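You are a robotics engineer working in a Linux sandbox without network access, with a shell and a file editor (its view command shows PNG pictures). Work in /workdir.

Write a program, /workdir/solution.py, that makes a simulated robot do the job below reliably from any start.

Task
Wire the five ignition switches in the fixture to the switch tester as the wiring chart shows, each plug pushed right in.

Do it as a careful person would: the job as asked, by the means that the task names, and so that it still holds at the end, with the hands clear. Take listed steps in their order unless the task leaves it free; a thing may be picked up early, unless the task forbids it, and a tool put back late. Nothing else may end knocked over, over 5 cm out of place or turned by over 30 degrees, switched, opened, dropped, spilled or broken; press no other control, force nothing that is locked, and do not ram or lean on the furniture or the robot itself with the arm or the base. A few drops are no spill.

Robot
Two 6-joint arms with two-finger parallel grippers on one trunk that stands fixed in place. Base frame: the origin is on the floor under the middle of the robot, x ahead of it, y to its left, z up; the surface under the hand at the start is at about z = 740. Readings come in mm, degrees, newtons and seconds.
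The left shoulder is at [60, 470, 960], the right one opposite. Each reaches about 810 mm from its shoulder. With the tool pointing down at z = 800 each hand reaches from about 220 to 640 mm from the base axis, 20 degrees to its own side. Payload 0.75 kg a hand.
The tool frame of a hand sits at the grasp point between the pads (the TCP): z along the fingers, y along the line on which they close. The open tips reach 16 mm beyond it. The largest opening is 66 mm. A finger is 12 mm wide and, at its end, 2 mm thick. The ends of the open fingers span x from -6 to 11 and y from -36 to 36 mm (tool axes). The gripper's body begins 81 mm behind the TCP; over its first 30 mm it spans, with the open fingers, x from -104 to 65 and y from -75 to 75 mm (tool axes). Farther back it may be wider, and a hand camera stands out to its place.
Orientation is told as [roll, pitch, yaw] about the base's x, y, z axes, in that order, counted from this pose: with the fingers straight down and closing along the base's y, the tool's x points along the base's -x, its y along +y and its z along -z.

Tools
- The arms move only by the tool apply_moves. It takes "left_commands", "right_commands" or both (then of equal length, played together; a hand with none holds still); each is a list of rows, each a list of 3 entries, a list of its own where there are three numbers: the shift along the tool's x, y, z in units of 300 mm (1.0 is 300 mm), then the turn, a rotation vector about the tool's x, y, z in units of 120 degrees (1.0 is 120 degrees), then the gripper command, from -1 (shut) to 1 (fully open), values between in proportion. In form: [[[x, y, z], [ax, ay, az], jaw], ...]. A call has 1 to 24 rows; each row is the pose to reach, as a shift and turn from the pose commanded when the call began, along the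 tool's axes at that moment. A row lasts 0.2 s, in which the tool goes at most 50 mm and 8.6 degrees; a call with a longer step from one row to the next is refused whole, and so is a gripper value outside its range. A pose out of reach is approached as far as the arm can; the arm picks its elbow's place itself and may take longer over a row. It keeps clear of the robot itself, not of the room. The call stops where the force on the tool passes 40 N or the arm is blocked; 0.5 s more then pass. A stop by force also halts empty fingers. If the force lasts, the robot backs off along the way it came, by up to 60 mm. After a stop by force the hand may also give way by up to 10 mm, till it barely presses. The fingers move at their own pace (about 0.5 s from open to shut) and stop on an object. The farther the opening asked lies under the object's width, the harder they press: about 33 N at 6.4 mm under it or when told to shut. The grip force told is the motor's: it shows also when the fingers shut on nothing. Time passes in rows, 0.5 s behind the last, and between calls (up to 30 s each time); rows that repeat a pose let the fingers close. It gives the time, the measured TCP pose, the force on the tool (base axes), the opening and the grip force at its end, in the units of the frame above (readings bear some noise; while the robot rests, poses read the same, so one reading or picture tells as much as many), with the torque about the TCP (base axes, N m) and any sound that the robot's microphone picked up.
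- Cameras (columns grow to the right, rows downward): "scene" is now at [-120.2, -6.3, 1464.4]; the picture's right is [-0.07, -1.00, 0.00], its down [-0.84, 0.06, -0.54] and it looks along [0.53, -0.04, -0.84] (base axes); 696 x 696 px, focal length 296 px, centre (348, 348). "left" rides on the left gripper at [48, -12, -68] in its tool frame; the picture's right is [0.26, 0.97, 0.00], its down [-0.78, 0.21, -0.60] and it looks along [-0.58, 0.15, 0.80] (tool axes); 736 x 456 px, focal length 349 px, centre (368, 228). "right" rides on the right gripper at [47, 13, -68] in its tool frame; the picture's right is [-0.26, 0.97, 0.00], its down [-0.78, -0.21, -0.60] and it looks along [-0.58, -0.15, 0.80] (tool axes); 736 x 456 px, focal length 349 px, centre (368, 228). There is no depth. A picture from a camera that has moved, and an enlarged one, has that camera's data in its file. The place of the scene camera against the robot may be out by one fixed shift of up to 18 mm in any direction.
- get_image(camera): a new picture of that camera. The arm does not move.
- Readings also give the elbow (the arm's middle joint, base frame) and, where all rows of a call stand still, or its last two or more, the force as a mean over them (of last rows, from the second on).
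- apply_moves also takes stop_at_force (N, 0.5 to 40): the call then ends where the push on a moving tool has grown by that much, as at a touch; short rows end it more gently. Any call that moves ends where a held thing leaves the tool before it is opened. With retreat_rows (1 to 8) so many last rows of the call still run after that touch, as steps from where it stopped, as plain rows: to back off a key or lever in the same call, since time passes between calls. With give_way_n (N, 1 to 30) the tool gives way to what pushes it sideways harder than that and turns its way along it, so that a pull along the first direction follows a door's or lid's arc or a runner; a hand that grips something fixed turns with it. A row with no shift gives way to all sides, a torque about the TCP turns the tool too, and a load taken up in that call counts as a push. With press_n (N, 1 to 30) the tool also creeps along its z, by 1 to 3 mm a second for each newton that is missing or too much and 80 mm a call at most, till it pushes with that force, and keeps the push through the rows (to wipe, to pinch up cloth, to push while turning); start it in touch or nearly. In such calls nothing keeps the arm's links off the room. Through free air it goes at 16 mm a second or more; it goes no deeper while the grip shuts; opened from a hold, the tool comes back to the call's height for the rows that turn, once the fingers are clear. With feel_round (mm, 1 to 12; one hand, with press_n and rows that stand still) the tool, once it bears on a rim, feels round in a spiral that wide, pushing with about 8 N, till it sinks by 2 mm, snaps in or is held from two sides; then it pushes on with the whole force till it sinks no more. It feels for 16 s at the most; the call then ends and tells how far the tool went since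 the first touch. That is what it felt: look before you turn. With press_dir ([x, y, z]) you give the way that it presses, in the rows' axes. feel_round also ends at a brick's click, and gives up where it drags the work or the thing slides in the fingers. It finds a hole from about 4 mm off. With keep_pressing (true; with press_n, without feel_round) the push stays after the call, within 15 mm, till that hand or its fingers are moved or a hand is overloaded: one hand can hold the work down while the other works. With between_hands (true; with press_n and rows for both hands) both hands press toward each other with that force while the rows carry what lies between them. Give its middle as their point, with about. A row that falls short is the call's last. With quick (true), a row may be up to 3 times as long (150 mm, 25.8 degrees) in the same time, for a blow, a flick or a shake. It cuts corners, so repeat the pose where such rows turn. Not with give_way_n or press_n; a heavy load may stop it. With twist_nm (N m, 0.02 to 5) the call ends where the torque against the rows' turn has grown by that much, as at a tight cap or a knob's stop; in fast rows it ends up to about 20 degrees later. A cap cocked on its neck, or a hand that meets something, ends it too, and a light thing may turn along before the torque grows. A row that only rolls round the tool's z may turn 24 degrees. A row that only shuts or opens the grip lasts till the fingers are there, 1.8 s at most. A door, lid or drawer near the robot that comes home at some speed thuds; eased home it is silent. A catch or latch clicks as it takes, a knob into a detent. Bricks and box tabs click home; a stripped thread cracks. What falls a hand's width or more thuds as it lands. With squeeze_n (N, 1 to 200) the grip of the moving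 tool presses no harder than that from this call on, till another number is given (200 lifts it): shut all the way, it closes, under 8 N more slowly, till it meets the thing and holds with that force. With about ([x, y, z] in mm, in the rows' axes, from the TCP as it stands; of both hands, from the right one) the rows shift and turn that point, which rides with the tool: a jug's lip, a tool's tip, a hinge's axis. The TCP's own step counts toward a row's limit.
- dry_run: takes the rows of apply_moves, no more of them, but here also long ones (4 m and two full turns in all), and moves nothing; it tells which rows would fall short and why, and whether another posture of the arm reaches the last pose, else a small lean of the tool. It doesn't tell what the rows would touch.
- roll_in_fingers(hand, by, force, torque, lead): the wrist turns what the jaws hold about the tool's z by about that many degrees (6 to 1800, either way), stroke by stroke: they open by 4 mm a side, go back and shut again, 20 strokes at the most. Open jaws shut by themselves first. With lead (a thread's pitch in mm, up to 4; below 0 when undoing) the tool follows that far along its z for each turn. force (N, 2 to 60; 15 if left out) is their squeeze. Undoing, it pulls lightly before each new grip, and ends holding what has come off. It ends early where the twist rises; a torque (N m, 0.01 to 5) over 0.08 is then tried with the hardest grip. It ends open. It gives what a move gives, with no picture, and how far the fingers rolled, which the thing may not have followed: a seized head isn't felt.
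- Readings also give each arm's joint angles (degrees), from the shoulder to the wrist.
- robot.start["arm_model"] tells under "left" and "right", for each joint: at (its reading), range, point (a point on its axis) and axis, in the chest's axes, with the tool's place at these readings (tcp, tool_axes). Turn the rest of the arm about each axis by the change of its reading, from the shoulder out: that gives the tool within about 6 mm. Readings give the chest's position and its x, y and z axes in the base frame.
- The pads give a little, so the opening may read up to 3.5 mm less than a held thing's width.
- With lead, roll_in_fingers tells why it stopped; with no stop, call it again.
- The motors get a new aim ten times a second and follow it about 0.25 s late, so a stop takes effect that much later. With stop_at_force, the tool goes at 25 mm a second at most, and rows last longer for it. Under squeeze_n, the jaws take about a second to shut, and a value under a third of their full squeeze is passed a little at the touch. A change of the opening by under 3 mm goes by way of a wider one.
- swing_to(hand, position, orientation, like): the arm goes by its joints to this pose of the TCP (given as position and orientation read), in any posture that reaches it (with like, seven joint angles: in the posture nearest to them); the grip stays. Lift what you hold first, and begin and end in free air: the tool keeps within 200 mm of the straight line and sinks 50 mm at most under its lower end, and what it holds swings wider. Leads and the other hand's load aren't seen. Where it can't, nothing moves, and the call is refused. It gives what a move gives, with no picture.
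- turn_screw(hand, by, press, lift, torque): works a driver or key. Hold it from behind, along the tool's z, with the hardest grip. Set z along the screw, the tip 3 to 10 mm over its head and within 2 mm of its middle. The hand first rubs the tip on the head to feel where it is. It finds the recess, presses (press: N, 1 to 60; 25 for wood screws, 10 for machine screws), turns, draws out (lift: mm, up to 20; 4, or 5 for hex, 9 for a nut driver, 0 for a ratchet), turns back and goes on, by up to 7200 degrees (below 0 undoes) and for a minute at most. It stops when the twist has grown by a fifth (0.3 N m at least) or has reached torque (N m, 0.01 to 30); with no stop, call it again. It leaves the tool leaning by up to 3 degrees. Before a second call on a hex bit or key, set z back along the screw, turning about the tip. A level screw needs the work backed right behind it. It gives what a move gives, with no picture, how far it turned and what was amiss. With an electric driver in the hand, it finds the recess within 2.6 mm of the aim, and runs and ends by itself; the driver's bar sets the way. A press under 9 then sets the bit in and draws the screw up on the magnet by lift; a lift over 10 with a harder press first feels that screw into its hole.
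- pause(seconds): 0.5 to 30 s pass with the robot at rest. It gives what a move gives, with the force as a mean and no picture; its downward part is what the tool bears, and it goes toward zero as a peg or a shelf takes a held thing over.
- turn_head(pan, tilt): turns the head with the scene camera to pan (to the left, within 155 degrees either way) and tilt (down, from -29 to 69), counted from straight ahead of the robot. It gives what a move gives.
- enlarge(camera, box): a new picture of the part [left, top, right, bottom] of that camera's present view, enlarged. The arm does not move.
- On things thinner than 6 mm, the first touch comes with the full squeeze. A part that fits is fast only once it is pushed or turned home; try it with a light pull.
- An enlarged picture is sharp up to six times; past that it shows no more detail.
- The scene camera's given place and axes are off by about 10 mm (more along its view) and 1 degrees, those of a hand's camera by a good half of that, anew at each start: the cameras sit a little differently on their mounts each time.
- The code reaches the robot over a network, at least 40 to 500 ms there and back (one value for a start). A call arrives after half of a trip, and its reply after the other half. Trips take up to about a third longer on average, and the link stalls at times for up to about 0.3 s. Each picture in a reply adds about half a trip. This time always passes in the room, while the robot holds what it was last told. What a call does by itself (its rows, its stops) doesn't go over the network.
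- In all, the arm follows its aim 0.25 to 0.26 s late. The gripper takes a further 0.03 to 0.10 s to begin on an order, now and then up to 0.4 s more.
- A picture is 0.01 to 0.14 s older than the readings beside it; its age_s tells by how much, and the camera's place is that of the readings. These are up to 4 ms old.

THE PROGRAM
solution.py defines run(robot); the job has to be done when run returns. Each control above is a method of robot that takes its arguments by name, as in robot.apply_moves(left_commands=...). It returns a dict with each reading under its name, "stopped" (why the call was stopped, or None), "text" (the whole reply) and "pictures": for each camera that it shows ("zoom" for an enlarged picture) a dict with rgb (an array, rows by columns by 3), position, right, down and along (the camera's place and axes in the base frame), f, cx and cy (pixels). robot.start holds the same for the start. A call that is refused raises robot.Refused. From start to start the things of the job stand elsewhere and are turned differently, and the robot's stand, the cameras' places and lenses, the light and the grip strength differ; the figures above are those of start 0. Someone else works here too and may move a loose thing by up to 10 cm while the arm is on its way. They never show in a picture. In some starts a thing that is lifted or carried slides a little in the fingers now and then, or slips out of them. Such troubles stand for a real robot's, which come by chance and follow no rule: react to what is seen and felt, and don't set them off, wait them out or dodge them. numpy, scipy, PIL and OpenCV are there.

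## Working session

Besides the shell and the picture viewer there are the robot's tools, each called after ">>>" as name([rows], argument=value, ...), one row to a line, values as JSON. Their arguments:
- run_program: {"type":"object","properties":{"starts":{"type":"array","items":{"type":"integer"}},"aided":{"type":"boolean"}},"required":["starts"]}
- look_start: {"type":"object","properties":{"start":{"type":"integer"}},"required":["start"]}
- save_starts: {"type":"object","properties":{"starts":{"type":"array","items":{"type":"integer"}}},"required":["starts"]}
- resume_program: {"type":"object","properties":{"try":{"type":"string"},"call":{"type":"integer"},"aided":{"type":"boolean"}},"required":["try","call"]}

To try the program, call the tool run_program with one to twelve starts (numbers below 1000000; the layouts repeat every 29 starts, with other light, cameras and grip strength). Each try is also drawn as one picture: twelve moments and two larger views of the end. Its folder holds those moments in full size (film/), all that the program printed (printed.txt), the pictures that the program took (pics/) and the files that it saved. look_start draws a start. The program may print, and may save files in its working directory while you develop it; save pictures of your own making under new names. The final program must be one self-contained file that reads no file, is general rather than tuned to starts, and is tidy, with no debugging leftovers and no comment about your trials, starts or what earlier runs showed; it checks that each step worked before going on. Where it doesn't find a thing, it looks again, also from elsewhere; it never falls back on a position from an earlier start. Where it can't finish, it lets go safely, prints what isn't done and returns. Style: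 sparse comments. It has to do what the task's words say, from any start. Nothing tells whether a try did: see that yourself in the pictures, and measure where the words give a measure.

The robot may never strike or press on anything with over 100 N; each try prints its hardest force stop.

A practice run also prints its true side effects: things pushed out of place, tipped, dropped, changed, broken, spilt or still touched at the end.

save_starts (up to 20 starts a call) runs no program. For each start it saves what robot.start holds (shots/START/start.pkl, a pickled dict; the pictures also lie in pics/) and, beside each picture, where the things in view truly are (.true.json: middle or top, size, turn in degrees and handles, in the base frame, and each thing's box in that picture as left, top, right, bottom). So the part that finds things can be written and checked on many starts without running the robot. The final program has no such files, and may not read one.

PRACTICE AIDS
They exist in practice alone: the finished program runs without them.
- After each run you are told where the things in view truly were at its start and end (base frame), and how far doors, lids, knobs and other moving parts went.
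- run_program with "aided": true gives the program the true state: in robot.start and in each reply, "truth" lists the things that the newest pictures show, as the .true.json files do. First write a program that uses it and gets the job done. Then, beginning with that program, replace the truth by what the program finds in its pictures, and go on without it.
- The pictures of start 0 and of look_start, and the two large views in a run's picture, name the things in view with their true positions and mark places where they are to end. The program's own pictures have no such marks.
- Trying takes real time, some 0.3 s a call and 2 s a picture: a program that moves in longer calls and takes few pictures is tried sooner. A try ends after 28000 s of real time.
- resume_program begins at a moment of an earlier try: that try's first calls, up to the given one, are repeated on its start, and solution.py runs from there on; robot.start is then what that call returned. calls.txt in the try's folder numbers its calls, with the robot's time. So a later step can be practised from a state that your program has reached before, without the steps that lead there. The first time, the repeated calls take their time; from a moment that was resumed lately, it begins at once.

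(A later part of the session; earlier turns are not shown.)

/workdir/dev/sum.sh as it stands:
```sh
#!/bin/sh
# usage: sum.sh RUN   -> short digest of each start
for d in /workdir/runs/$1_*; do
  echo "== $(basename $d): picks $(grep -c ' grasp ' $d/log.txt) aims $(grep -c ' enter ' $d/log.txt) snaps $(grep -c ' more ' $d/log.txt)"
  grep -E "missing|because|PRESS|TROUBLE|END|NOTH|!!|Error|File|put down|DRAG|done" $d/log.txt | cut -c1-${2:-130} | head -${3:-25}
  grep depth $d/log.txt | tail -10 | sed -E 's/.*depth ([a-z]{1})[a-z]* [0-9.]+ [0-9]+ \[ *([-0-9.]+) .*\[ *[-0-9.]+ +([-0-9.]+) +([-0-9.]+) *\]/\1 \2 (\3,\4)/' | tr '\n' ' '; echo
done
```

>>> run_program(starts=[37,33,24,25,26,43,40,36,31,57])

```text
start 37: the program ran to its end; ended at 1166 s after 707 calls; force stops 0; side effects: none; picture: runs/019_start37/film.png
truly, at the start (base frame, mm): red lead middle [361.0, -107.0, 744.0]; red plug middle [339.0, 163.0, 746.0], turned 67.0 degrees; red plug middle [402.0, -376.0, 746.0], turned -93.0 degrees; yellow lead middle [392.0, -140.0, 744.0]; yellow plug middle [382.0, 127.0, 747.0], turned -81.0 degrees; yellow plug middle [363.0, -406.0, 746.0], turned 1.0 degrees; green lead middle [288.0, 6.0, 743.0]; green plug middle [328.0, 275.0, 746.0], turned -154.0 degrees; green plug middle [248.0, -263.0, 746.0], turned -78.0 degrees; blue lead middle [414.0, 57.0, 744.0]; blue plug middle [428.0, 327.0, 746.0], turned -73.0 degrees; blue plug middle [441.0, -209.0, 747.0], turned -67.0 degrees; white lead middle [224.0, -82.0, 743.0]; white plug middle [226.0, 190.0, 746.0], turned -144.0 degrees; white plug middle [221.0, -354.0, 746.0], turned -50.0 degrees; switch fixture middle [498.0, 120.0, 797.0], turned -92.0 degrees
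truly, at the end (base frame, mm): red lead middle [357.0, 4.0, 765.0]; red plug middle [445.0, 222.0, 780.0], turned 59.0 degrees; red plug middle [432.0, -165.0, 780.0], turned 107.0 degrees; yellow lead middle [363.0, -30.0, 767.0]; yellow plug middle [443.0, 172.0, 780.0], turned 90.0 degrees; yellow plug middle [418.0, -117.0, 780.0], turned 107.0 degrees; green lead middle [354.0, -80.0, 759.0]; green plug middle [441.0, 122.0, 780.0], turned 24.0 degrees; green plug middle [461.0, -261.0, 779.0], turned 113.0 degrees; blue lead middle [372.0, -112.0, 761.0]; blue plug middle [438.0, 73.0, 780.0], turned -24.0 degrees; blue plug middle [475.0, -309.0, 780.0], turned -74.0 degrees; white lead middle [314.0, -102.0, 756.0]; white plug middle [436.0, 23.0, 780.0], turned 32.0 degrees; white plug middle [446.0, -213.0, 779.0], turned -74.0 degrees; dial hub middle [333.0, -550.0, 745.0], turned -90.0 degrees

start 33: the program ran to its end; ended at 651 s after 400 calls; force stops 0; side effects: none; picture: runs/019_start33/film.png
truly, at the start (base frame, mm): red lead middle [315.0, -64.0, 744.0]; red plug middle [391.0, 196.0, 747.0], turned -104.0 degrees; red plug middle [263.0, -325.0, 746.0], turned -160.0 degrees; yellow lead middle [450.0, -6.0, 743.0]; yellow plug middle [466.0, 265.0, 746.0], turned -61.0 degrees; yellow plug middle [418.0, -275.0, 746.0], turned -131.0 degrees; green lead middle [313.0, 22.0, 743.0]; green plug middle [309.0, 294.0, 746.0], turned 118.0 degrees; green plug middle [318.0, -250.0, 746.0], turned -87.0 degrees; blue lead middle [428.0, 82.0, 744.0]; blue plug middle [406.0, 353.0, 746.0], turned -43.0 degrees; blue plug middle [450.0, -188.0, 746.0], turned -94.0 degrees; white lead middle [371.0, 45.0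, 743.0]; white plug middle [366.0, 314.0, 746.0], turned -115.0 degrees; white plug middle [367.0, -225.0, 746.0], turned -83.0 degrees; switch tester middle [588.0, -130.0, 797.0], turned -90.0 degrees
truly, at the end (base frame, mm): red lead middle [416.0, 89.0, 760.0]; red plug middle [519.0, 279.0, 780.0], turned 91.0 degrees; red plug middle [530.0, -80.0, 780.0], turned 157.0 degrees; yellow lead middle [406.0, 88.0, 759.0]; yellow plug middle [521.0, 230.0, 780.0], turned -87.0 degrees; yellow plug middle [530.0, -30.0, 780.0], turned -93.0 degrees; green lead middle [417.0, 1.0, 761.0]; green plug middle [523.0, 180.0, 779.0], turned -1.0 degrees; green plug middle [531.0, -180.0, 780.0], turned 90.0 degrees; blue lead middle [422.0, -52.0, 755.0]; blue plug middle [525.0, 130.0, 780.0], turned -65.0 degrees; blue plug middle [531.0, -230.0, 780.0], turned 166.0 degrees; white lead middle [397.0, -24.0, 756.0]; white plug middle [528.0, 80.0, 780.0], turned 18.0 degrees; white plug middle [530.0, -130.0, 779.0], turned 164.0 degrees; dial hub middle [383.0, -500.0, 745.0], turned -90.0 degrees

start 24: the program ran to its end; ended at 607 s after 349 calls; force stops 0; side effects: none; picture: runs/019_start24/film.png
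truly, at the start (base frame, mm): red lead middle [392.0, 34.0, 743.0]; red plug middle [445.0, 299.0, 746.0], turned -100.0 degrees; red plug middle [341.0, -231.0, 746.0], turned -73.0 degrees; yellow lead middle [439.0, -136.0, 743.0]; yellow plug middle [423.0, 135.0, 746.0], turned -68.0 degrees; yellow plug middle [455.0, -407.0, 746.0], turned -116.0 degrees; green lead middle [297.0, -91.0, 744.0]; green plug middle [230.0, 171.0, 746.0], turned 3.0 degrees; green plug middle [354.0, -355.0, 746.0], turned -106.0 degrees; blue lead middle [354.0, 18.0, 744.0]; blue plug middle [330.0, 288.0, 746.0], turned -61.0 degrees; blue plug middle [399.0, -249.0, 746.0], turned 36.0 degrees; white lead middle [279.0, -72.0, 743.0]; white plug middle [300.0, 199.0, 746.0], turned -133.0 degrees; white plug middle [257.0, -342.0, 746.0], turned -159.0 degrees; switch fixture middle [518.0, 119.0, 797.0], turned -91.0 degrees
truly, at the end (base frame, mm): red lead middle [366.0, 31.0, 755.0]; red plug middle [461.0, 219.0, 780.0], turned 66.0 degrees; red plug middle [481.0, -130.0, 780.0], turned 152.0 degrees; yellow lead middle [358.0, 8.0, 763.0]; yellow plug middle [460.0, 169.0, 780.0], turned -162.0 degrees; yellow plug middle [481.0, -80.0, 780.0], turned 121.0 degrees; green lead middle [359.0, -55.0, 757.0]; green plug middle [460.0, 120.0, 780.0], turned -10.0 degrees; green plug middle [480.0, -230.0, 780.0], turned 108.0 degrees; blue lead middle [368.0, -89.0, 756.0]; blue plug middle [459.0, 70.0, 780.0], turned -7.0 degrees; blue plug middle [480.0, -280.0, 780.0], turned 101.0 degrees; white lead middle [336.0, -78.0, 756.0]; white plug middle [458.0, 20.0, 779.0], turned 11.0 degrees; white plug middle [480.0, -180.0, 779.0], turned 170.0 degrees;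 dial hub middle [333.0, -550.0, 745.0], turned -90.0 degrees

start 25: the program ran to its end; ended at 578 s after 351 calls; force stops 0; side effects: none; picture: runs/019_start25/film.png
truly, at the start (base frame, mm): red lead middle [400.0, -106.0, 743.0]; red plug middle [437.0, 161.0, 746.0], turned 69.0 degrees; red plug middle [404.0, -377.0, 746.0], turned 114.0 degrees; yellow lead middle [404.0, -203.0, 745.0]; yellow plug middle [435.0, 64.0, 746.0], turned -119.0 degrees; yellow plug middle [427.0, -471.0, 746.0], turned 55.0 degrees; green lead middle [314.0, -80.0, 743.0]; green plug middle [311.0, 192.0, 746.0], turned -144.0 degrees; green plug middle [317.0, -352.0, 746.0], turned -69.0 degrees; blue lead middle [439.0, -32.0, 743.0]; blue plug middle [459.0, 239.0, 746.0], turned 43.0 degrees; blue plug middle [425.0, -303.0, 746.0], turned 134.0 degrees; white lead middle [382.0, 12.0, 743.0]; white plug middle [423.0, 280.0, 746.0], turned -159.0 degrees; white plug middle [341.0, -257.0, 746.0], turned 72.0 degrees; switch fixture middle [561.0, 64.0, 797.0], turned -89.0 degrees
truly, at the end (base frame, mm): red lead middle [410.0, -24.0, 758.0]; red plug middle [501.0, 163.0, 780.0], turned 60.0 degrees; red plug middle [531.0, -180.0, 780.0], turned 171.0 degrees; yellow lead middle [401.0, -52.0, 756.0]; yellow plug middle [502.0, 113.0, 780.0], turned 57.0 degrees; yellow plug middle [531.0, -130.0, 780.0], turned 158.0 degrees; green lead middle [403.0, -109.0, 759.0]; green plug middle [503.0, 63.0, 780.0], turned 55.0 degrees; green plug middle [530.0, -280.0, 779.0], turned 110.0 degrees; blue lead middle [415.0, -142.0, 755.0]; blue plug middle [504.0, 13.0, 780.0], turned -88.0 degrees; blue plug middle [531.0, -330.0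, 780.0], turned 92.0 degrees; white lead middle [385.0, -126.0, 758.0]; white plug middle [505.0, -37.0, 780.0], turned -89.0 degrees; white plug middle [531.0, -230.0, 780.0], turned 169.0 degrees; dial hub middle [383.0, -600.0, 745.0], turned -90.0 degrees

start 26: the program ran to its end; ended at 727 s after 376 calls; force stops 0; side effects: none; picture: runs/019_start26/film.png
truly, at the start (base frame, mm): red lead middle [396.0, -3.0, 743.0]; red plug middle [408.0, 269.0, 746.0], turned -109.0 degrees; red plug middle [384.0, -274.0, 746.0], turned -45.0 degrees; yellow lead middle [468.0, -33.0, 744.0]; yellow plug middle [472.0, 238.0, 746.0], turned -97.0 degrees; yellow plug middle [470.0, -304.0, 746.0], turned -150.0 degrees; green lead middle [313.0, -30.0, 743.0]; green plug middle [317.0, 239.0, 746.0], turned -140.0 degrees; green plug middle [336.0, -299.0, 746.0], turned -69.0 degrees; blue lead middle [472.0, 28.0, 743.0]; blue plug middle [442.0, 297.0, 746.0], turned -45.0 degrees; blue plug middle [494.0, -242.0, 746.0], turned -86.0 degrees; white lead middle [335.0, 103.0, 744.0]; white plug middle [347.0, 374.0, 746.0], turned 104.0 degrees; white plug middle [298.0, -166.0, 747.0], turned -101.0 degrees; switch tester middle [588.0, -80.0, 797.0], turned -90.0 degrees
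truly, at the end (base frame, mm): red lead middle [404.0, 133.0, 759.0]; red plug middle [491.0, 324.0, 780.0], turned -90.0 degrees; red plug middle [530.0, -30.0, 780.0], turned -97.0 degrees; yellow lead middle [398.0, 108.0, 758.0]; yellow plug middle [490.0, 274.0, 780.0], turned -90.0 degrees; yellow plug middle [530.0, 20.0, 780.0], turned -90.0 degrees; green lead middle [400.0, 39.0, 762.0]; green plug middle [490.0, 224.0, 780.0], turned 28.0 degrees; green plug middle [530.0, -130.0, 780.0], turned 131.0 degrees; blue lead middle [404.0, 1.0, 755.0]; blue plug middle [490.0, 174.0, 780.0], turned 83.0 degrees; blue plug middle [530.0, -180.0, 780.0], turned 132.0 degrees; white lead middle [381.0, 41.0, 756.0]; white plug middle [489.0, 125.0, 779.0], turned -10.0 degrees; white plug middle [530.0, -80.0, 779.0], turned -90.0 degrees; dial hub middle [383.0, -450.0, 745.0], turned -90.0 degrees

start 43: the program ran to its end; ended at 588 s after 378 calls; force stops 0; side effects: none; picture: runs/019_start43/film.png
truly, at the start (base frame, mm): red lead middle [373.0, -88.0, 744.0]; red plug middle [352.0, 182.0, 746.0], turned -148.0 degrees; red plug middle [393.0, -359.0, 746.0], turned -40.0 degrees; yellow lead middle [353.0, -47.0, 744.0]; yellow plug middle [423.0, 211.0, 746.0], turned -46.0 degrees; yellow plug middle [322.0, -308.0, 746.0], turned -158.0 degrees; green lead middle [251.0, -172.0, 743.0]; green plug middle [230.0, 99.0, 746.0], turned -141.0 degrees; green plug middle [271.0, -443.0, 746.0], turned -65.0 degrees; blue lead middle [366.0, 36.0, 744.0]; blue plug middle [399.0, 302.0, 746.0], turned -106.0 degrees; blue plug middle [366.0, -228.0, 746.0], turned -144.0 degrees; white lead middle [293.0, 61.0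, 743.0]; white plug middle [308.0, 332.0, 746.0], turned -147.0 degrees; white plug middle [278.0, -210.0, 746.0], turned -52.0 degrees; switch fixture middle [527.0, 148.0, 797.0], turned -90.0 degrees
truly, at the end (base frame, mm): red lead middle [377.0, 43.0, 758.0]; red plug middle [469.0, 248.0, 780.0], turned 81.0 degrees; red plug middle [480.0, -130.0, 780.0], turned 145.0 degrees; yellow lead middle [350.0, 53.0, 753.0]; yellow plug middle [469.0, 198.0, 779.0], turned -11.0 degrees; yellow plug middle [480.0, -80.0, 780.0], turned 151.0 degrees; green lead middle [371.0, -40.0, 762.0]; green plug middle [469.0, 148.0, 779.0], turned -2.0 degrees; green plug middle [480.0, -230.0, 779.0], turned 168.0 degrees; blue lead middle [377.0, -83.0, 757.0]; blue plug middle [469.0, 98.0, 779.0], turned 5.0 degrees; blue plug middle [480.0, -280.0, 780.0], turned 99.0 degrees; white lead middle [345.0, -58.0, 755.0]; white plug middle [469.0, 48.0, 779.0], turned 13.0 degrees; white plug middle [480.0, -180.0, 779.0], turned -165.0 degrees; dial hub middle [333.0, -550.0, 745.0], turned -90.0 degrees

start 40: the program ran to its end; ended at 758 s after 428 calls; force stops 0; side effects: none; picture: runs/019_start40/film.png
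truly, at the start (base frame, mm): red lead middle [358.0, -113.0, 743.0]; red plug middle [333.0, 157.0, 746.0], turned -66.0 degrees; red plug middle [387.0, -383.0, 746.0], turned -27.0 degrees; yellow lead middle [445.0, -107.0, 743.0]; yellow plug middle [437.0, 165.0, 746.0], turned -13.0 degrees; yellow plug middle [457.0, -378.0, 746.0], turned 125.0 degrees; green lead middle [332.0, -181.0, 744.0]; green plug middle [368.0, 87.0, 747.0], turned -102.0 degrees; green plug middle [310.0, -451.0, 746.0], turned 87.0 degrees; blue lead middle [454.0, 23.0, 743.0]; blue plug middle [434.0, 294.0, 746.0], turned 86.0 degrees; blue plug middle [467.0, -249.0, 746.0], turned 97.0 degrees; white lead middle [289.0, -31.0, 743.0]; white plug middle [301.0, 241.0, 746.0], turned -146.0 degrees; white plug middle [278.0, -302.0, 746.0], turned -52.0 degrees; switch fixture middle [515.0, 148.0, 797.0], turned -86.0 degrees
truly, at the end (base frame, mm): red lead middle [365.0, 33.0, 762.0]; red plug middle [449.0, 243.0, 780.0], turned 86.0 degrees; red plug middle [481.0, -130.0, 780.0], turned 92.0 degrees; yellow lead middle [362.0, 14.0, 765.0]; yellow plug middle [453.0, 193.0, 780.0], turned -85.0 degrees; yellow plug middle [480.0, -80.0, 780.0], turned 167.0 degrees; green lead middle [375.0, -36.0, 760.0]; green plug middle [457.0, 143.0, 780.0], turned 94.0 degrees; green plug middle [480.0, -230.0, 780.0], turned 95.0 degrees; blue lead middle [383.0, -74.0, 757.0]; blue plug middle [461.0, 93.0, 780.0], turned -81.0 degrees; blue plug middle [480.0, -280.0, 780.0], turned -90.0 degrees; white lead middle [350.0, -36.0, 759.0]; white plug middle [465.0, 43.0, 780.0], turned 85.0 degrees; white plug middle [480.0, -180.0, 780.0], turned 83.0 degrees; dial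 hub middle [333.0, -550.0, 745.0], turned -90.0 degrees

start 36: the program ran to its end; ended at 687 s after 352 calls; force stops 0; side effects: none; picture: runs/019_start36/film.png
truly, at the start (base frame, mm): red lead middle [395.0, -16.0, 744.0]; red plug middle [382.0, 255.0, 746.0], turned 133.0 degrees; red plug middle [393.0, -287.0, 746.0], turned 64.0 degrees; yellow lead middle [486.0, 96.0, 744.0]; yellow plug middle [475.0, 368.0, 746.0], turned 119.0 degrees; yellow plug middle [505.0, -175.0, 746.0], turned 37.0 degrees; green lead middle [326.0, -34.0, 743.0]; green plug middle [294.0, 236.0, 746.0], turned -137.0 degrees; green plug middle [359.0, -303.0, 746.0], turned -57.0 degrees; blue lead middle [489.0, 41.0, 743.0]; blue plug middle [505.0, 308.0, 746.0], turned -98.0 degrees; blue plug middle [433.0, -223.0, 746.0], turned 17.0 degrees; white lead middle [408.0, 87.0, 744.0]; white plug middle [398.0, 357.0, 746.0], turned -62.0 degrees; white plug middle [428.0, -179.0, 746.0], turned 178.0 degrees; switch tester middle [588.0, -80.0, 797.0], turned -90.0 degrees
truly, at the end (base frame, mm): red lead middle [414.0, 137.0, 755.0]; red plug middle [518.0, 314.0, 779.0], turned 74.0 degrees; red plug middle [530.0, -30.0, 779.0], turned -96.0 degrees; yellow lead middle [409.0, 98.0, 757.0]; yellow plug middle [517.0, 264.0, 780.0], turned -96.0 degrees; yellow plug middle [531.0, 20.0, 780.0], turned -90.0 degrees; green lead middle [411.0, 43.0, 761.0]; green plug middle [517.0, 214.0, 779.0], turned -10.0 degrees; green plug middle [531.0, -130.0, 780.0], turned 24.0 degrees; blue lead middle [420.0, 8.0, 754.0]; blue plug middle [518.0, 164.0, 780.0], turned 83.0 degrees; blue plug middle [531.0, -180.0, 780.0], turned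 95.0 degrees; white lead middle [402.0, 47.0, 755.0]; white plug middle [517.0, 114.0, 780.0], turned 6.0 degrees; white plug middle [531.0, -80.0, 780.0], turned -174.0 degrees; dial hub middle [383.0, -450.0, 745.0], turned -90.0 degrees

start 31: the program ran to its end; ended at 662 s after 369 calls; force stops 0; side effects: none; picture: runs/019_start31/film.png
truly, at the start (base frame, mm): red lead middle [338.0, -113.0, 743.0]; red plug middle [308.0, 157.0, 746.0], turned -98.0 degrees; red plug middle [367.0, -383.0, 746.0], turned -25.0 degrees; yellow lead middle [465.0, -134.0, 744.0]; yellow plug middle [403.0, 128.0, 747.0], turned -68.0 degrees; yellow plug middle [510.0, -401.0, 746.0], turned -171.0 degrees; green lead middle [263.0, -148.0, 743.0]; green plug middle [275.0, 124.0, 746.0], turned -147.0 degrees; green plug middle [252.0, -419.0, 746.0], turned -72.0 degrees; blue lead middle [427.0, 53.0, 744.0]; blue plug middle [464.0, 320.0, 746.0], turned -40.0 degrees; blue plug middle [410.0, -211.0, 746.0], turned -161.0 degrees; white lead middle [420.0, -46.0, 743.0]; white plug middle [447.0, 221.0, 746.0], turned -25.0 degrees; white plug middle [380.0, -312.0, 746.0], turned -98.0 degrees; switch tester middle [538.0, -180.0, 798.0], turned -90.0 degrees
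truly, at the end (base frame, mm): red lead middle [380.0, 36.0, 761.0]; red plug middle [480.0, 240.0, 780.0], turned 79.0 degrees; red plug middle [480.0, -130.0, 780.0], turned 162.0 degrees; yellow lead middle [384.0, 28.0, 762.0]; yellow plug middle [480.0, 190.0, 779.0], turned 90.0 degrees; yellow plug middle [480.0, -80.0, 780.0], turned 163.0 degrees; green lead middle [374.0, -43.0, 762.0]; green plug middle [480.0, 140.0, 780.0], turned 20.0 degrees; green plug middle [480.0, -230.0, 780.0], turned 122.0 degrees; blue lead middle [389.0, -76.0, 758.0]; blue plug middle [480.0, 90.0, 780.0], turned 44.0 degrees; blue plug middle [480.0, -280.0, 780.0], turned -81.0 degrees; white lead middle [371.0, -20.0, 758.0]; white plug middle [480.0, 40.0, 780.0], turned 73.0 degrees; white plug middle [480.0, -180.0, 780.0], turned -91.0 degrees; dial hub middle [333.0, -550.0, 745.0], turned -90.0 degrees

start 57: the program ran to its end; ended at 726 s after 493 calls; force stops 0; side effects: none; picture: runs/019_start57/film.png
truly, at the start (base frame, mm): red lead middle [300.0, -130.0, 743.0]; red plug middle [375.0, 89.0, 747.0], turned -151.0 degrees; red plug middle [343.0, -391.0, 746.0], turned -37.0 degrees; yellow lead middle [430.0, -21.0, 743.0]; yellow plug middle [439.0, 250.0, 750.0], turned 177.0 degrees; yellow plug middle [423.0, -293.0, 746.0], turned 26.0 degrees; green lead middle [348.0, 23.0, 743.0]; green plug middle [332.0, 292.0, 746.0], turned -91.0 degrees; green plug middle [360.0, -245.0, 746.0], turned 13.0 degrees; blue lead middle [422.0, 80.0, 743.0]; blue plug middle [442.0, 351.0, 746.0], turned -63.0 degrees; blue plug middle [401.0, -191.0, 746.0], turned -119.0 degrees; white lead middle [234.0, -95.0, 743.0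]; white plug middle [223.0, 176.0, 746.0], turned -142.0 degrees; white plug middle [245.0, -367.0, 746.0], turned -47.0 degrees; switch fixture middle [527.0, 131.0, 797.0], turned -86.0 degrees
truly, at the end (base frame, mm): red lead middle [371.0, 28.0, 757.0]; red plug middle [463.0, 226.0, 780.0], turned 30.0 degrees; red plug middle [480.0, -130.0, 780.0], turned 151.0 degrees; yellow lead middle [361.0, 5.0, 758.0]; yellow plug middle [466.0, 177.0, 780.0], turned -44.0 degrees; yellow plug middle [480.0, -80.0, 780.0], turned 120.0 degrees; green lead middle [366.0, -48.0, 756.0]; green plug middle [470.0, 127.0, 780.0], turned 61.0 degrees; green plug middle [480.0, -230.0, 780.0], turned 92.0 degrees; blue lead middle [385.0, -76.0, 756.0]; blue plug middle [473.0, 77.0, 780.0], turned 65.0 degrees; blue plug middle [480.0, -280.0, 780.0], turned -91.0 degrees; white lead middle [344.0, -80.0, 757.0]; white plug middle [476.0, 27.0, 780.0], turned 21.0 degrees; white plug middle [480.0, -180.0, 779.0], turned 173.0 degrees; dial hub middle [333.0, -550.0, 745.0], turned -90.0 degrees
```

```bash
cd /workdir; sh dev/sum.sh 019 130 60 | sed -E "s/\{'red': ([0-9]), 'yellow': ([0-9]), 'green': ([0-9]), 'blue': ([0-9]), 'white': ([0-9])\}/\1\2\3\4\5/" | grep -vE "^r |missing|TROUBLE the .* (lies|has to)"; grep -E "^\[[0-9]+\] [a-z]|face|grasp|down|heard: pop|lying" runs/019_start37/log.txt | awk '/face/{if($0~/\[ *-?[0-9]\.[0-9]? +-?[0-9]\.[0-9]? +-?0\. \]/)next} 1' | tr -s ' ' | cut -c1-120 | sed -n '25,110p'
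```

```text
== 019_start24: picks 10 aims 10 snaps 10
[116] END []
== 019_start25: picks 10 aims 11 snaps 10
[118] END []
== 019_start26: picks 11 aims 11 snaps 10
[30]   because the blue plug has to be picked up anew
[30]   put down [ 430.  -170.   747.9] 90
[127] END []
== 019_start31: picks 11 aims 10 snaps 10
[70]   because the yellow plug has to be picked up anew
[70]   put down [370.  140.  747.9] 90
[122] END []
== 019_start33: picks 10 aims 12 snaps 12
[101] PRESS [('red', 1)]
[126] PRESS [('green', 1)]
[131] END []
== 019_start36: picks 10 aims 10 snaps 10
[120] END []
== 019_start37: picks 15 aims 13 snaps 17
[66] PRESS [('yellow', 1)]
   !! call 210 t 362.4 None ['heard: pop, pop, pop']
[79]   because the sockets were not seen from the hand
[79]   put down [ 390.  -300.   747.9] 70
[79] TROUBLE the sockets were not seen from the hand
[83] PRESS [('red', 1)]
[92]   because the blue plug is not where it was
[92] TROUBLE the blue plug is not where it was
[111] PRESS [('red', 1), ('blue', 1)]
[116] PRESS [('blue', 1)]
[145]   because the yellow plug has to be picked up anew
[145]   put down [320.   40.  747.9] 90
[204] END []
== 019_start40: picks 12 aims 10 snaps 12
[56] PRESS [('blue', 1)]
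[76]   because the green plug lies badly in the fingers
[76]   put down [360.   40.  747.9] 70
[102]   because the white plug has to be picked up anew
[102]   put down [ 310.  -110.   747.9] 90
[124] PRESS [('red', 1)]
[139] END []
== 019_start43: picks 10 aims 12 snaps 10
[120] END []
== 019_start57: picks 10 aims 11 snaps 12
[57] PRESS [('red', 1)]
[92] PRESS [('green', 0)]
[138] END []
[60] grasp 0.0 37 0 0 0 0 1 err [-0.4 -0.3 -1.5] [-4. 1.2 3.7]
[60] down 15.2 err [ 1.3 -1.3 2. ] [-2.2 0.8 11.4]
[73] blue 1 [ 381.1 -112.5 746.4] -84
[74] lying 0.84 33 [-2.8 -1.5 -1.8] [-20.5 3.3 -0.3]
[75] lying 0.89 42 [-0. 2. 2.6] [-2.7 -4.9 -1.4]
[75] grasp 0.0 21 0 0 0 0 1 err [1.4 2.5 4.6] [-3.9 -6.5 6.2]
[75] down 18.1 err [0. 3.4 5.2] [4.9 1.8 6.8]
 !! call 210 t 362.4 None ['heard: pop, pop, pop']
[79] put down [ 390. -300. 747.9] 70
[82] face 629 448 [-37.6 -32.7 0. ] 18.7
[83] face 664 448 [-37.6 -32.7 0. ] 18.7
[88] face 736 448 [-36.8 -31.9 0. ] 18.3
[90] blue 1 [ 383.8 -305.2 746.4] 124
[91] lying 0.75 40 [ 3.7 -5.1 -5.7] [ -4.4 -14. -0.3]
[92] lying 0.64 20 [-11.6 10.3 1.6] [ 0.2 -2.5 17.9]
[94] face 736 448 [-36.8 -31.9 0. ] 18.3
[103] blue 1 [ 389.8 -311.2 746.4] -44
[104] lying 0.61 45 [-2.2 1.5 -3. ] [-1.1 0.9 -8.8]
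[105] lying 0.69 41 [ 0.2 -0.3 -0. ] [ 4. -3.3 -0.5]
[105] grasp 0.0 27 0 0 0 0 1 err [-0.9 2.3 0.9] [-3.9 -2. 5.7]
[105] down 16.5 err [0.2 3.1 3. ] [-4.1 -0.1 14.8]
[111] face 697 448 [-36.8 -31.9 -0. ] 18.3
[116] face 664 448 [-35.7 -30.9 -0. ] 17.8
[121] face 663 448 [-35.7 -30.9 -0. ] 17.8
[123] red 0 [ 362. -168. 746.4] 20
[124] lying 1.00 76 [-2.3 1.2 2.6] [ 4.7 7.9 -1.5]
[125] lying 1.00 73 [-0.2 0.1 0.1] [ 0.4 0.2 -0.2]
[125] grasp 19.1 16 0 -30 12 -24 1 err [ 1.3 1.8 -4. ] [-4.9 13.1 3.3]
[125] down 25.8 err [ 0.7 -2.4 -1.2] [-3.9 14.1 4.4]
[131] face 663 448 [-35.7 -30.9 -0. ] 17.7
[133] yellow 1 [ 341.8 -120.8 746.4] 76
[134] lying 0.87 58 [-2.2 3.2 0.7] [-7.1 4.3 1.4]
[135] lying 0.87 63 [-1.3 -4.3 4.1] [6.6 4.1 0.1]
[135] grasp 0.0 20 0 0 0 0 1 err [-1.4 1.3 -2.3] [-3.7 -4.7 3.1]
[135] down 15.0 err [-0.2 0.5 -0.9] [-4.5 -5.4 4.5]
[141] face 625 448 [-33.8 -29.2 -0. ] 16.6
[143] yellow 0 [356.8 -75.8 746.4] 80
[144] lying 0.92 58 [-0.2 -2.4 -1.1] [ 0.6 0.9 -1.9]
[145] lying 0.94 56 [-0.2 -0.1 0.6] [ 0.5 0.1 -0.1]
[145] grasp 7.5 12 1 6 0 0 1 err [ 1.4 0.4 -1.6] [-5.6 8.2 3.1]
[145] down 16.8 err [-0.2 -0.9 1.8] [-3.4 6.1 6.2]
[145] put down [320. 40. 747.9] 90
[147] face 592 448 [-33.8 -29.2 -0. ] 16.6
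[149] yellow 0 [325.2 28.5 746.4] 88
[150] lying 0.97 68 [-0.7 3.3 -1. ] [-5.1 8.2 -3.6]
[151] lying 1.00 62 [-0.3 -1.2 1.6] [2.9 1.6 1. ]
[151] grasp 0.5 46 0 -6 0 0 1 err [ 0.3 -1.9 -0.3] [ 0.9 -1.3 3. ]
[151] down 16.5 err [ 0.1 -2.1 2.7] [ 2.6 -4. 9.6]
[157] face 592 448 [-33.8 -29.2 -0. ] 16.6
[159] green 0 [331.2 269.2 746.4] 76
[160] lying 0.96 61 [ 1.6 3.7 -1.9] [-0.1 -1.3 2.6]
[161] lying 1.00 54 [-0.2 -0.6 0.6] [-0.4 -0. -0.1]
[161] grasp 0.0 37 0 0 0 0 1 err [ 0. -0.1 -0.4] [-3.4 1.7 2.9]
[161] down 14.7 err [ 0.4 -0.7 2.1] [-3.3 3.7 12.5]
[167] face 592 448 [-33.8 -29.2 -0. ] 16.6
[169] green 1 [ 248.8 -267.8 746.4] -92
[170] lying 0.96 71 [1.2 1.4 1.1] [-0.6 2.6 2.8]
[171] lying 0.99 72 [-0.7 -0.5 -0.5] [0.5 0.1 0.2]
[171] grasp 2.6 40 0 -12 0 -6 1 err [ 0.5 0.9 -0.3] [1.1 0.4 2.7]
[171] down 19.0 err [ 1.2 0.4 -0.1] [1. 0.4 8.7]
[177] face 550 448 [-33.7 -29.2 -0. ] 16.7
[179] white 0 [228.5 186.4 746.4] 88
[180] lying 0.84 72 [ 3.2 -3.1 3. ] [-1.9 1.9 2.3]
[181] lying 0.90 70 [-0.5 1. -0.9] [ 0.6 -0.2 -0. ]
[181] grasp 5.1 36 0 6 0 12 1 err [ 0.1 -2. 0.2] [ 0.3 -0.4 2.7]
[181] down 17.8 err [ 0.2 -0.4 -1.3] [2.2 0.1 8.1]
[187] face 520 448 [-33.7 -29.2 -0. ] 16.7
[196] white 1 [ 213.1 -375.4 746.4] -92
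[197] lying 0.82 68 [3.3 6.3 2.4] [0.1 1.4 0.8]
[198] lying 0.86 69 [-1.3 -0.7 -1.3] [-0.5 -1.5 1.4]
[198] grasp 9.1 31 0 -18 0 -18 1 err [ 0.1 1. -0.1] [2.6 0. 3.6]
[198] down 21.3 err [-0.2 -1.8 -1.4] [-0.6 -0.5 11.5]
[204] face 478 448 [-33.7 -29.2 -0. ] 16.7
```

```bash
cd /workdir && ls && ls dev && wc -l dev/parts/*.py
```

```text
dev
pics
runs
shots
solution.py
start0
view
__pycache__
b1.py
b2.py
build.sh
cam.py
ed.py
f1.py
final.py
final_solution.py
g0.py
g1.py
h1.py
h2.py
h3.py
h4.py
h5.py
h6.py
h7.py
h8.py
hooks.py
k1.py
k2.py
k3.py
k4.py
k5.py
kin.py
main.py
main_old.py
mont.py
ov.py
p1.py
panels.pkl
parts
parts_011
parts_014
parts_016
parts_018
plugs.pkl
s1.py
s2.py
s3.py
s4.py
show.py
solution_018.py
sum.sh
t1.py
t2.py
t3.py
t4.py
t5.py
t6.py
t7.py
w1.py
w2.py
wrapper.py
   90 dev/parts/a_base.py
  167 dev/parts/b_view.py
  120 dev/parts/c_plug.py
  240 dev/parts/d_panel.py
  227 dev/parts/e_arm.py
  208 dev/parts/f_survey.py
  202 dev/parts/g_grasp.py
  266 dev/parts/h_job.py
 1520 total
```

```bash
cd /workdir && cat dev/parts/h_job.py
```

```text
# ---------------------------------------------------------------- plugging in

PIN = PIN_TIP - BODY[0]
HOME = 0.8
TRIES = ((0, 0), (0, 0.8), (0, 0), (0, -1), (1.2, 0.4), (-1.2, 0.4), (0, 1.8))


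def check_hold(arm, colour, held):
    """Raises Trouble unless the plug lies square and far enough forward in the fingers."""
    ahead, _, up = place(inv(WELL_HELD), held[:3, 3])
    pitch = angles(WELL_HELD[:3, :3].T @ held[:3, :3])[1]
    if not (10 < arm.gap < 13.5 and -4.5 < ahead < 9 and -6.5 < up and -14 < pitch < 16):
        raise Trouble(f"the {colour} plug lies badly in the fingers")


class Insertion:
    """Brings a held plug to its socket and pushes it home."""

    def __init__(self, bench, colour, side, held):
        self.bench, self.colour, self.held = bench, colour, held
        self.panel, self.index = bench.panels[side], bench.chart[colour][side]
        self.arm = bench.arm_for(self.panel)
        self.lean = 0

        def cost(lean):
            self.lean = lean
            spare = min(self.arm.room_to_spare(self.tool_for(*where)) for where in ((-18, 0), (20, 0), (35, 75)))
            return abs(lean) / 6 + max(0, 12 - spare)

        self.lean = min(range(-36, 37, 6), key=cost)

    def tool_for(self, short, up=0.0, aside=0.0):
        """The tool's pose with the pin's tip on the socket's axis, that far short of home."""
        pitch = angles(WELL_HELD[:3, :3].T @ self.held[:3, :3])[1]
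        rotation = self.panel.frame[:3, :3] @ tool_rotation(0, np.clip(TILT + pitch, 19, 38), self.lean)
        tip = place(self.panel.seat(self.index, short, aside, up), PIN_TIP * X)
        return pose(tip - rotation @ place(self.held, PIN_TIP * X), rotation)

    def miss(self):
        """The pin's tip against its home, in the panel's axes."""
        return place(inv(self.panel.seat(self.index)) @ self.arm.tool @ self.held, PIN_TIP * X) - PIN_TIP * X

    def sight(self, reach, learn=False):
        view = self.arm.look()
        view.held = None if self.arm.opening else self.held
        before = self.miss()  #DEBUG
        seen = self.bench.sight(self.arm, self.panel, view, reach, learn)
        note('  sight', seen is not None, before, '->', self.miss())
        return seen is not None

    def approach(self, opening):
        arm = self.arm
        arm.offset = np.zeros(3)
        way = [] if opening else [self.bench.in_the_open(arm.tool, 40)]
        for short, up, aside in ((35, 75, 0), (55, 90, -25 * arm.sign), (45, 60, 25 * arm.sign)):
            arm.move(*way, self.tool_for(short, up, aside), opening=opening)
            way = []
            if arm.gap < 8:
                raise Trouble(f"the {self.colour} plug slipped out")
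            if self.sight(20, learn=True):
                return
        raise Trouble("the sockets were not seen from the hand")

    def aim(self, aside, up):
        """Enters the socket's mouth, having come at it from behind so that no joint has slack left."""
        arm = self.arm
        arm.move(self.tool_for(PIN + 22), self.tool_for(PIN + 10), pace=15)
        self.held = find_held(arm, self.colour, self.held)
        check_hold(arm, self.colour, self.held)
        self.sight(6)
        for short in (6.0, 4.0, 2.5, 1.5):
            arm.move(self.tool_for(PIN + short, up, aside), pace=4)
            note('  aim', self.miss(), aside, up)
            if norm(self.miss()[1:] - [aside, up]) < 0.9:
                break
        if norm(self.miss()[1:] - [aside, up]) > 1.8:
            return False
        arm.move(self.tool_for(PIN - 4, up, aside), pace=3, free=False)
        note('  enter', self.miss(), arm.force)
        return True

    def push(self):
        """Pushes harder step by step till the plug snaps in; gives up if it is blocked or slides off."""
        arm = self.arm
        arm.sounds = []
        try:
            for force, least in ((5, -13), (9, -10), (13, -8), (17, -6), (20, -4.5), (23, -3)):
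                snapped = arm.heard("snap") or self.miss()[0] > -0.5 and force > 17
                arm.press(self.tool_for(-self.miss()[0] - 1), force * self.panel.frame[:3, 0])
                note('  more' if snapped else '  push', force, self.miss(), arm.force, arm.sounds)
                if snapped or not arm.heard("snap") and (self.miss()[0] < least or norm(self.miss()[1:]) > 5):
                    break
            arm.relax()
        except Trouble:
            pass
        return arm.heard("snap") and not arm.heard("pop")

    def plug_in(self):
        arm = self.arm
        self.approach(0)
        for dither in TRIES:
            if self.aim(*arm.best_aim + dither) and self.push():
                arm.best_aim += 0.35 * (self.miss()[1:].clip(-1.5, 2) - arm.best_aim)
                return
        raise Trouble(f"the {self.colour} plug did not go in")

    def press_home(self):
        """Takes hold of a plug that stands out of its socket and pushes it again."""
        arm, short = self.arm, self.panel.taken[self.index]
        self.approach(25)
        arm.move(self.tool_for(short + 1, 25), pace=20)
        self.sight(6)
        arm.move(self.tool_for(short + 1, 10), self.tool_for(short + 1), pace=6)
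        arm.set_opening(0)
        self.held = find_held(arm, self.colour, self.held)
        self.push()


def let_go(arm):
    """Opens the hand and takes it out of the way."""
    for attempt in range(3):
        try:
            if arm.opening < 24 or arm.opening < arm.gap + 5:
                arm.set_opening(min(max(26, arm.gap + 10), OPEN))
            tool = arm.tool
            if tool[2, 3] < 900:
                back = np.clip(325 - tool[0, 3], -45 * (attempt == 0), 90)
                arm.move(shifted(tool, 25 * Z - 15 * tool[:3, 2] * (attempt == 0)),
                         shifted(tool, [back, 0, max(40, 900 - tool[2, 3])]), hold=0)
            return arm.park()
        except Trouble:
            note('TROUBLE in let_go', sys.exception())
            continue


# ---------------------------------------------------------------- the job

def wired_course(bench, colour):
    """Points along which a lead will lie once both its ends are in."""
    first, last = (panel.seat(index, 25) for panel, index in zip(bench.panels, bench.chart[colour]))
    t = np.linspace(0, 1, 40)[:, None]
    for bulge in range(40, 400, 10):
        a, b = (end[:2, 3] - bulge * end[:2, 0] for end in (first, last))
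        course = (1 - t) ** 3 * first[:2, 3] + 3 * t * (1 - t) * ((1 - t) * a + t * b) + t ** 3 * last[:2, 3]
        if norm(np.diff(course, axis=0), axis=1).sum() > LEAD:
            break
    return course


def best_order(bench, plugs):
    """The order of leads in which the wired ones are least in the way of plugs that still lie."""
    def harm(colour, later):
        course = wired_course(bench, colour)
        total = 0.0
        for plug in plugs[later]:
            distance = norm(course - plug[:2, 3], axis=1)
            total += np.exp(-(distance.min() / 40) ** 2) + 2 * np.exp(-(distance[[0, -1]].min() / 70) ** 2) + plug[0, 3] / 1000
        return total

    harms = {pair: harm(*pair) for pair in itertools.permutations(plugs, 2)}
    return min(itertools.permutations(plugs), key=lambda order: sum(map(harms.get, itertools.combinations(order, 2))))


def next_plug(bench, plugs, current, failures):
    """The plug to do next, as (colour, side, pose). A lead that is begun is finished first, unless it keeps failing."""
    colour = min(best_order(bench, plugs), key=lambda colour: (
        failures[colour] // 4, colour != current, len(bench.open_ends(colour)), len(bench.open_ends(colour)) - len(plugs[colour])))
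    sides = bench.open_ends(colour)
    across = bench.panels[1].frame[:3, 3] - bench.panels[0].frame[:3, 3]
    lying = sorted(plugs[colour], key=lambda plug: plug[:3, 3] @ across)
    if len(lying) < len(sides):
        return colour, int((lying[0][:3, 3] - bench.panels[0].frame[:3, 3]) @ across > across @ across / 2), lying[0]

    def drag(option):
        seat = bench.panels[option[0]].seat(bench.chart[colour][option[0]], 60)
        return max(norm((seat - plug)[:3, 3]) for plug in lying if plug is not option[1] or len(lying) == 1)

    return colour, *min(zip(sides, lying), key=drag)


def fetch_and_plug_in(bench, colour, side, plug):
    """Where a plug can't go in as it was picked up, it is laid down in a better place."""
    own = bench.arm_for(bench.panels[side])
    for arm in sorted(bench.arms, key=lambda arm: arm is not own):
        arm.offset = np.zeros(3)
        grasp = plan_grasp(bench, arm, plug)
        if grasp:
            break
    else:
        bench.false_plugs.append((colour, plug))
        raise Trouble(f"neither hand can get at the {colour} plug")
    held = WELL_HELD
    try:
        held = pick(bench, arm, colour, plug, grasp)
        if arm is not own or held[:3, 0] @ WELL_HELD[:3, 0] < 0 or arm.gap > 14:
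            raise Trouble(f"the {colour} plug has to be picked up anew")
        held = find_held(arm, colour, held)
        check_hold(arm, colour, held)
        bench.failed_grasps.pop()
        Insertion(bench, colour, side, held).plug_in()
    except Trouble:
        note('  because', sys.exception())
        if arm.opening == 0 and arm.gap >= 8:
            put_down(bench, arm, colour, held, side)
        raise


def unfinished(bench):
    return [(colour, side) for colour, sockets in bench.chart.items() for side, panel in enumerate(bench.panels)
            if panel.taken.get(sockets[side], np.inf) > HOME]


def wire(bench):
    """Plugs in one end after the other, each time checking all that is in so far."""
    failures, current, pressed, idle = dict.fromkeys(COLOURS, 0), None, [], 0
    for _ in range(40):
        try:
            if not bench.check_sockets():
                raise Trouble("a box is not to be seen")
            standing = [(colour, side) for colour, side in unfinished(bench)
                        if side not in bench.open_ends(colour) and pressed.count((colour, side)) < 2]
            if standing:
                note('PRESS', standing)
                pressed.append(standing[0])
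                Insertion(bench, *standing[0], WELL_HELD).press_home()
                continue
            if idle == 2 or not any(map(bench.open_ends, COLOURS)):
                return
            plugs = {colour: lying for colour, lying in bench.find_plugs().items() if lying}
            if not plugs:
                note('NOTHING')
                idle += 1
                continue
            current, side, plug = next_plug(bench, plugs, current, failures)
            note(current, side, plug[:3, 3], round(heading(plug)))
            failures[current] += 1
            fetch_and_plug_in(bench, current, side, plug)
            failures[current] -= 1
        except Trouble:
            note('TROUBLE', sys.exception())
            continue
        finally:
            for arm in bench.arms:
                if not arm.parked:
                    let_go(arm)
    bench.check_sockets()


def run(robot):
    arms = [Arm(robot, side) for side in ("left", "right")]
    bench = Bench(robot, arms)
    try:
        for arm in arms:
            arm.calibrate()
        bench.survey()
    except Trouble as trouble:
        for arm in arms:
            let_go(arm)
        print(f"No lead is wired: {trouble}.")
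        return
    wire(bench)
    note('END', unfinished(bench))
    for colour, side in unfinished(bench):
        print(f"Not done: the {colour} plug is not right in at the {('fixture', 'tester')[side]}.")
    if not unfinished(bench):
        print("All five switches are wired as the chart shows.")
```

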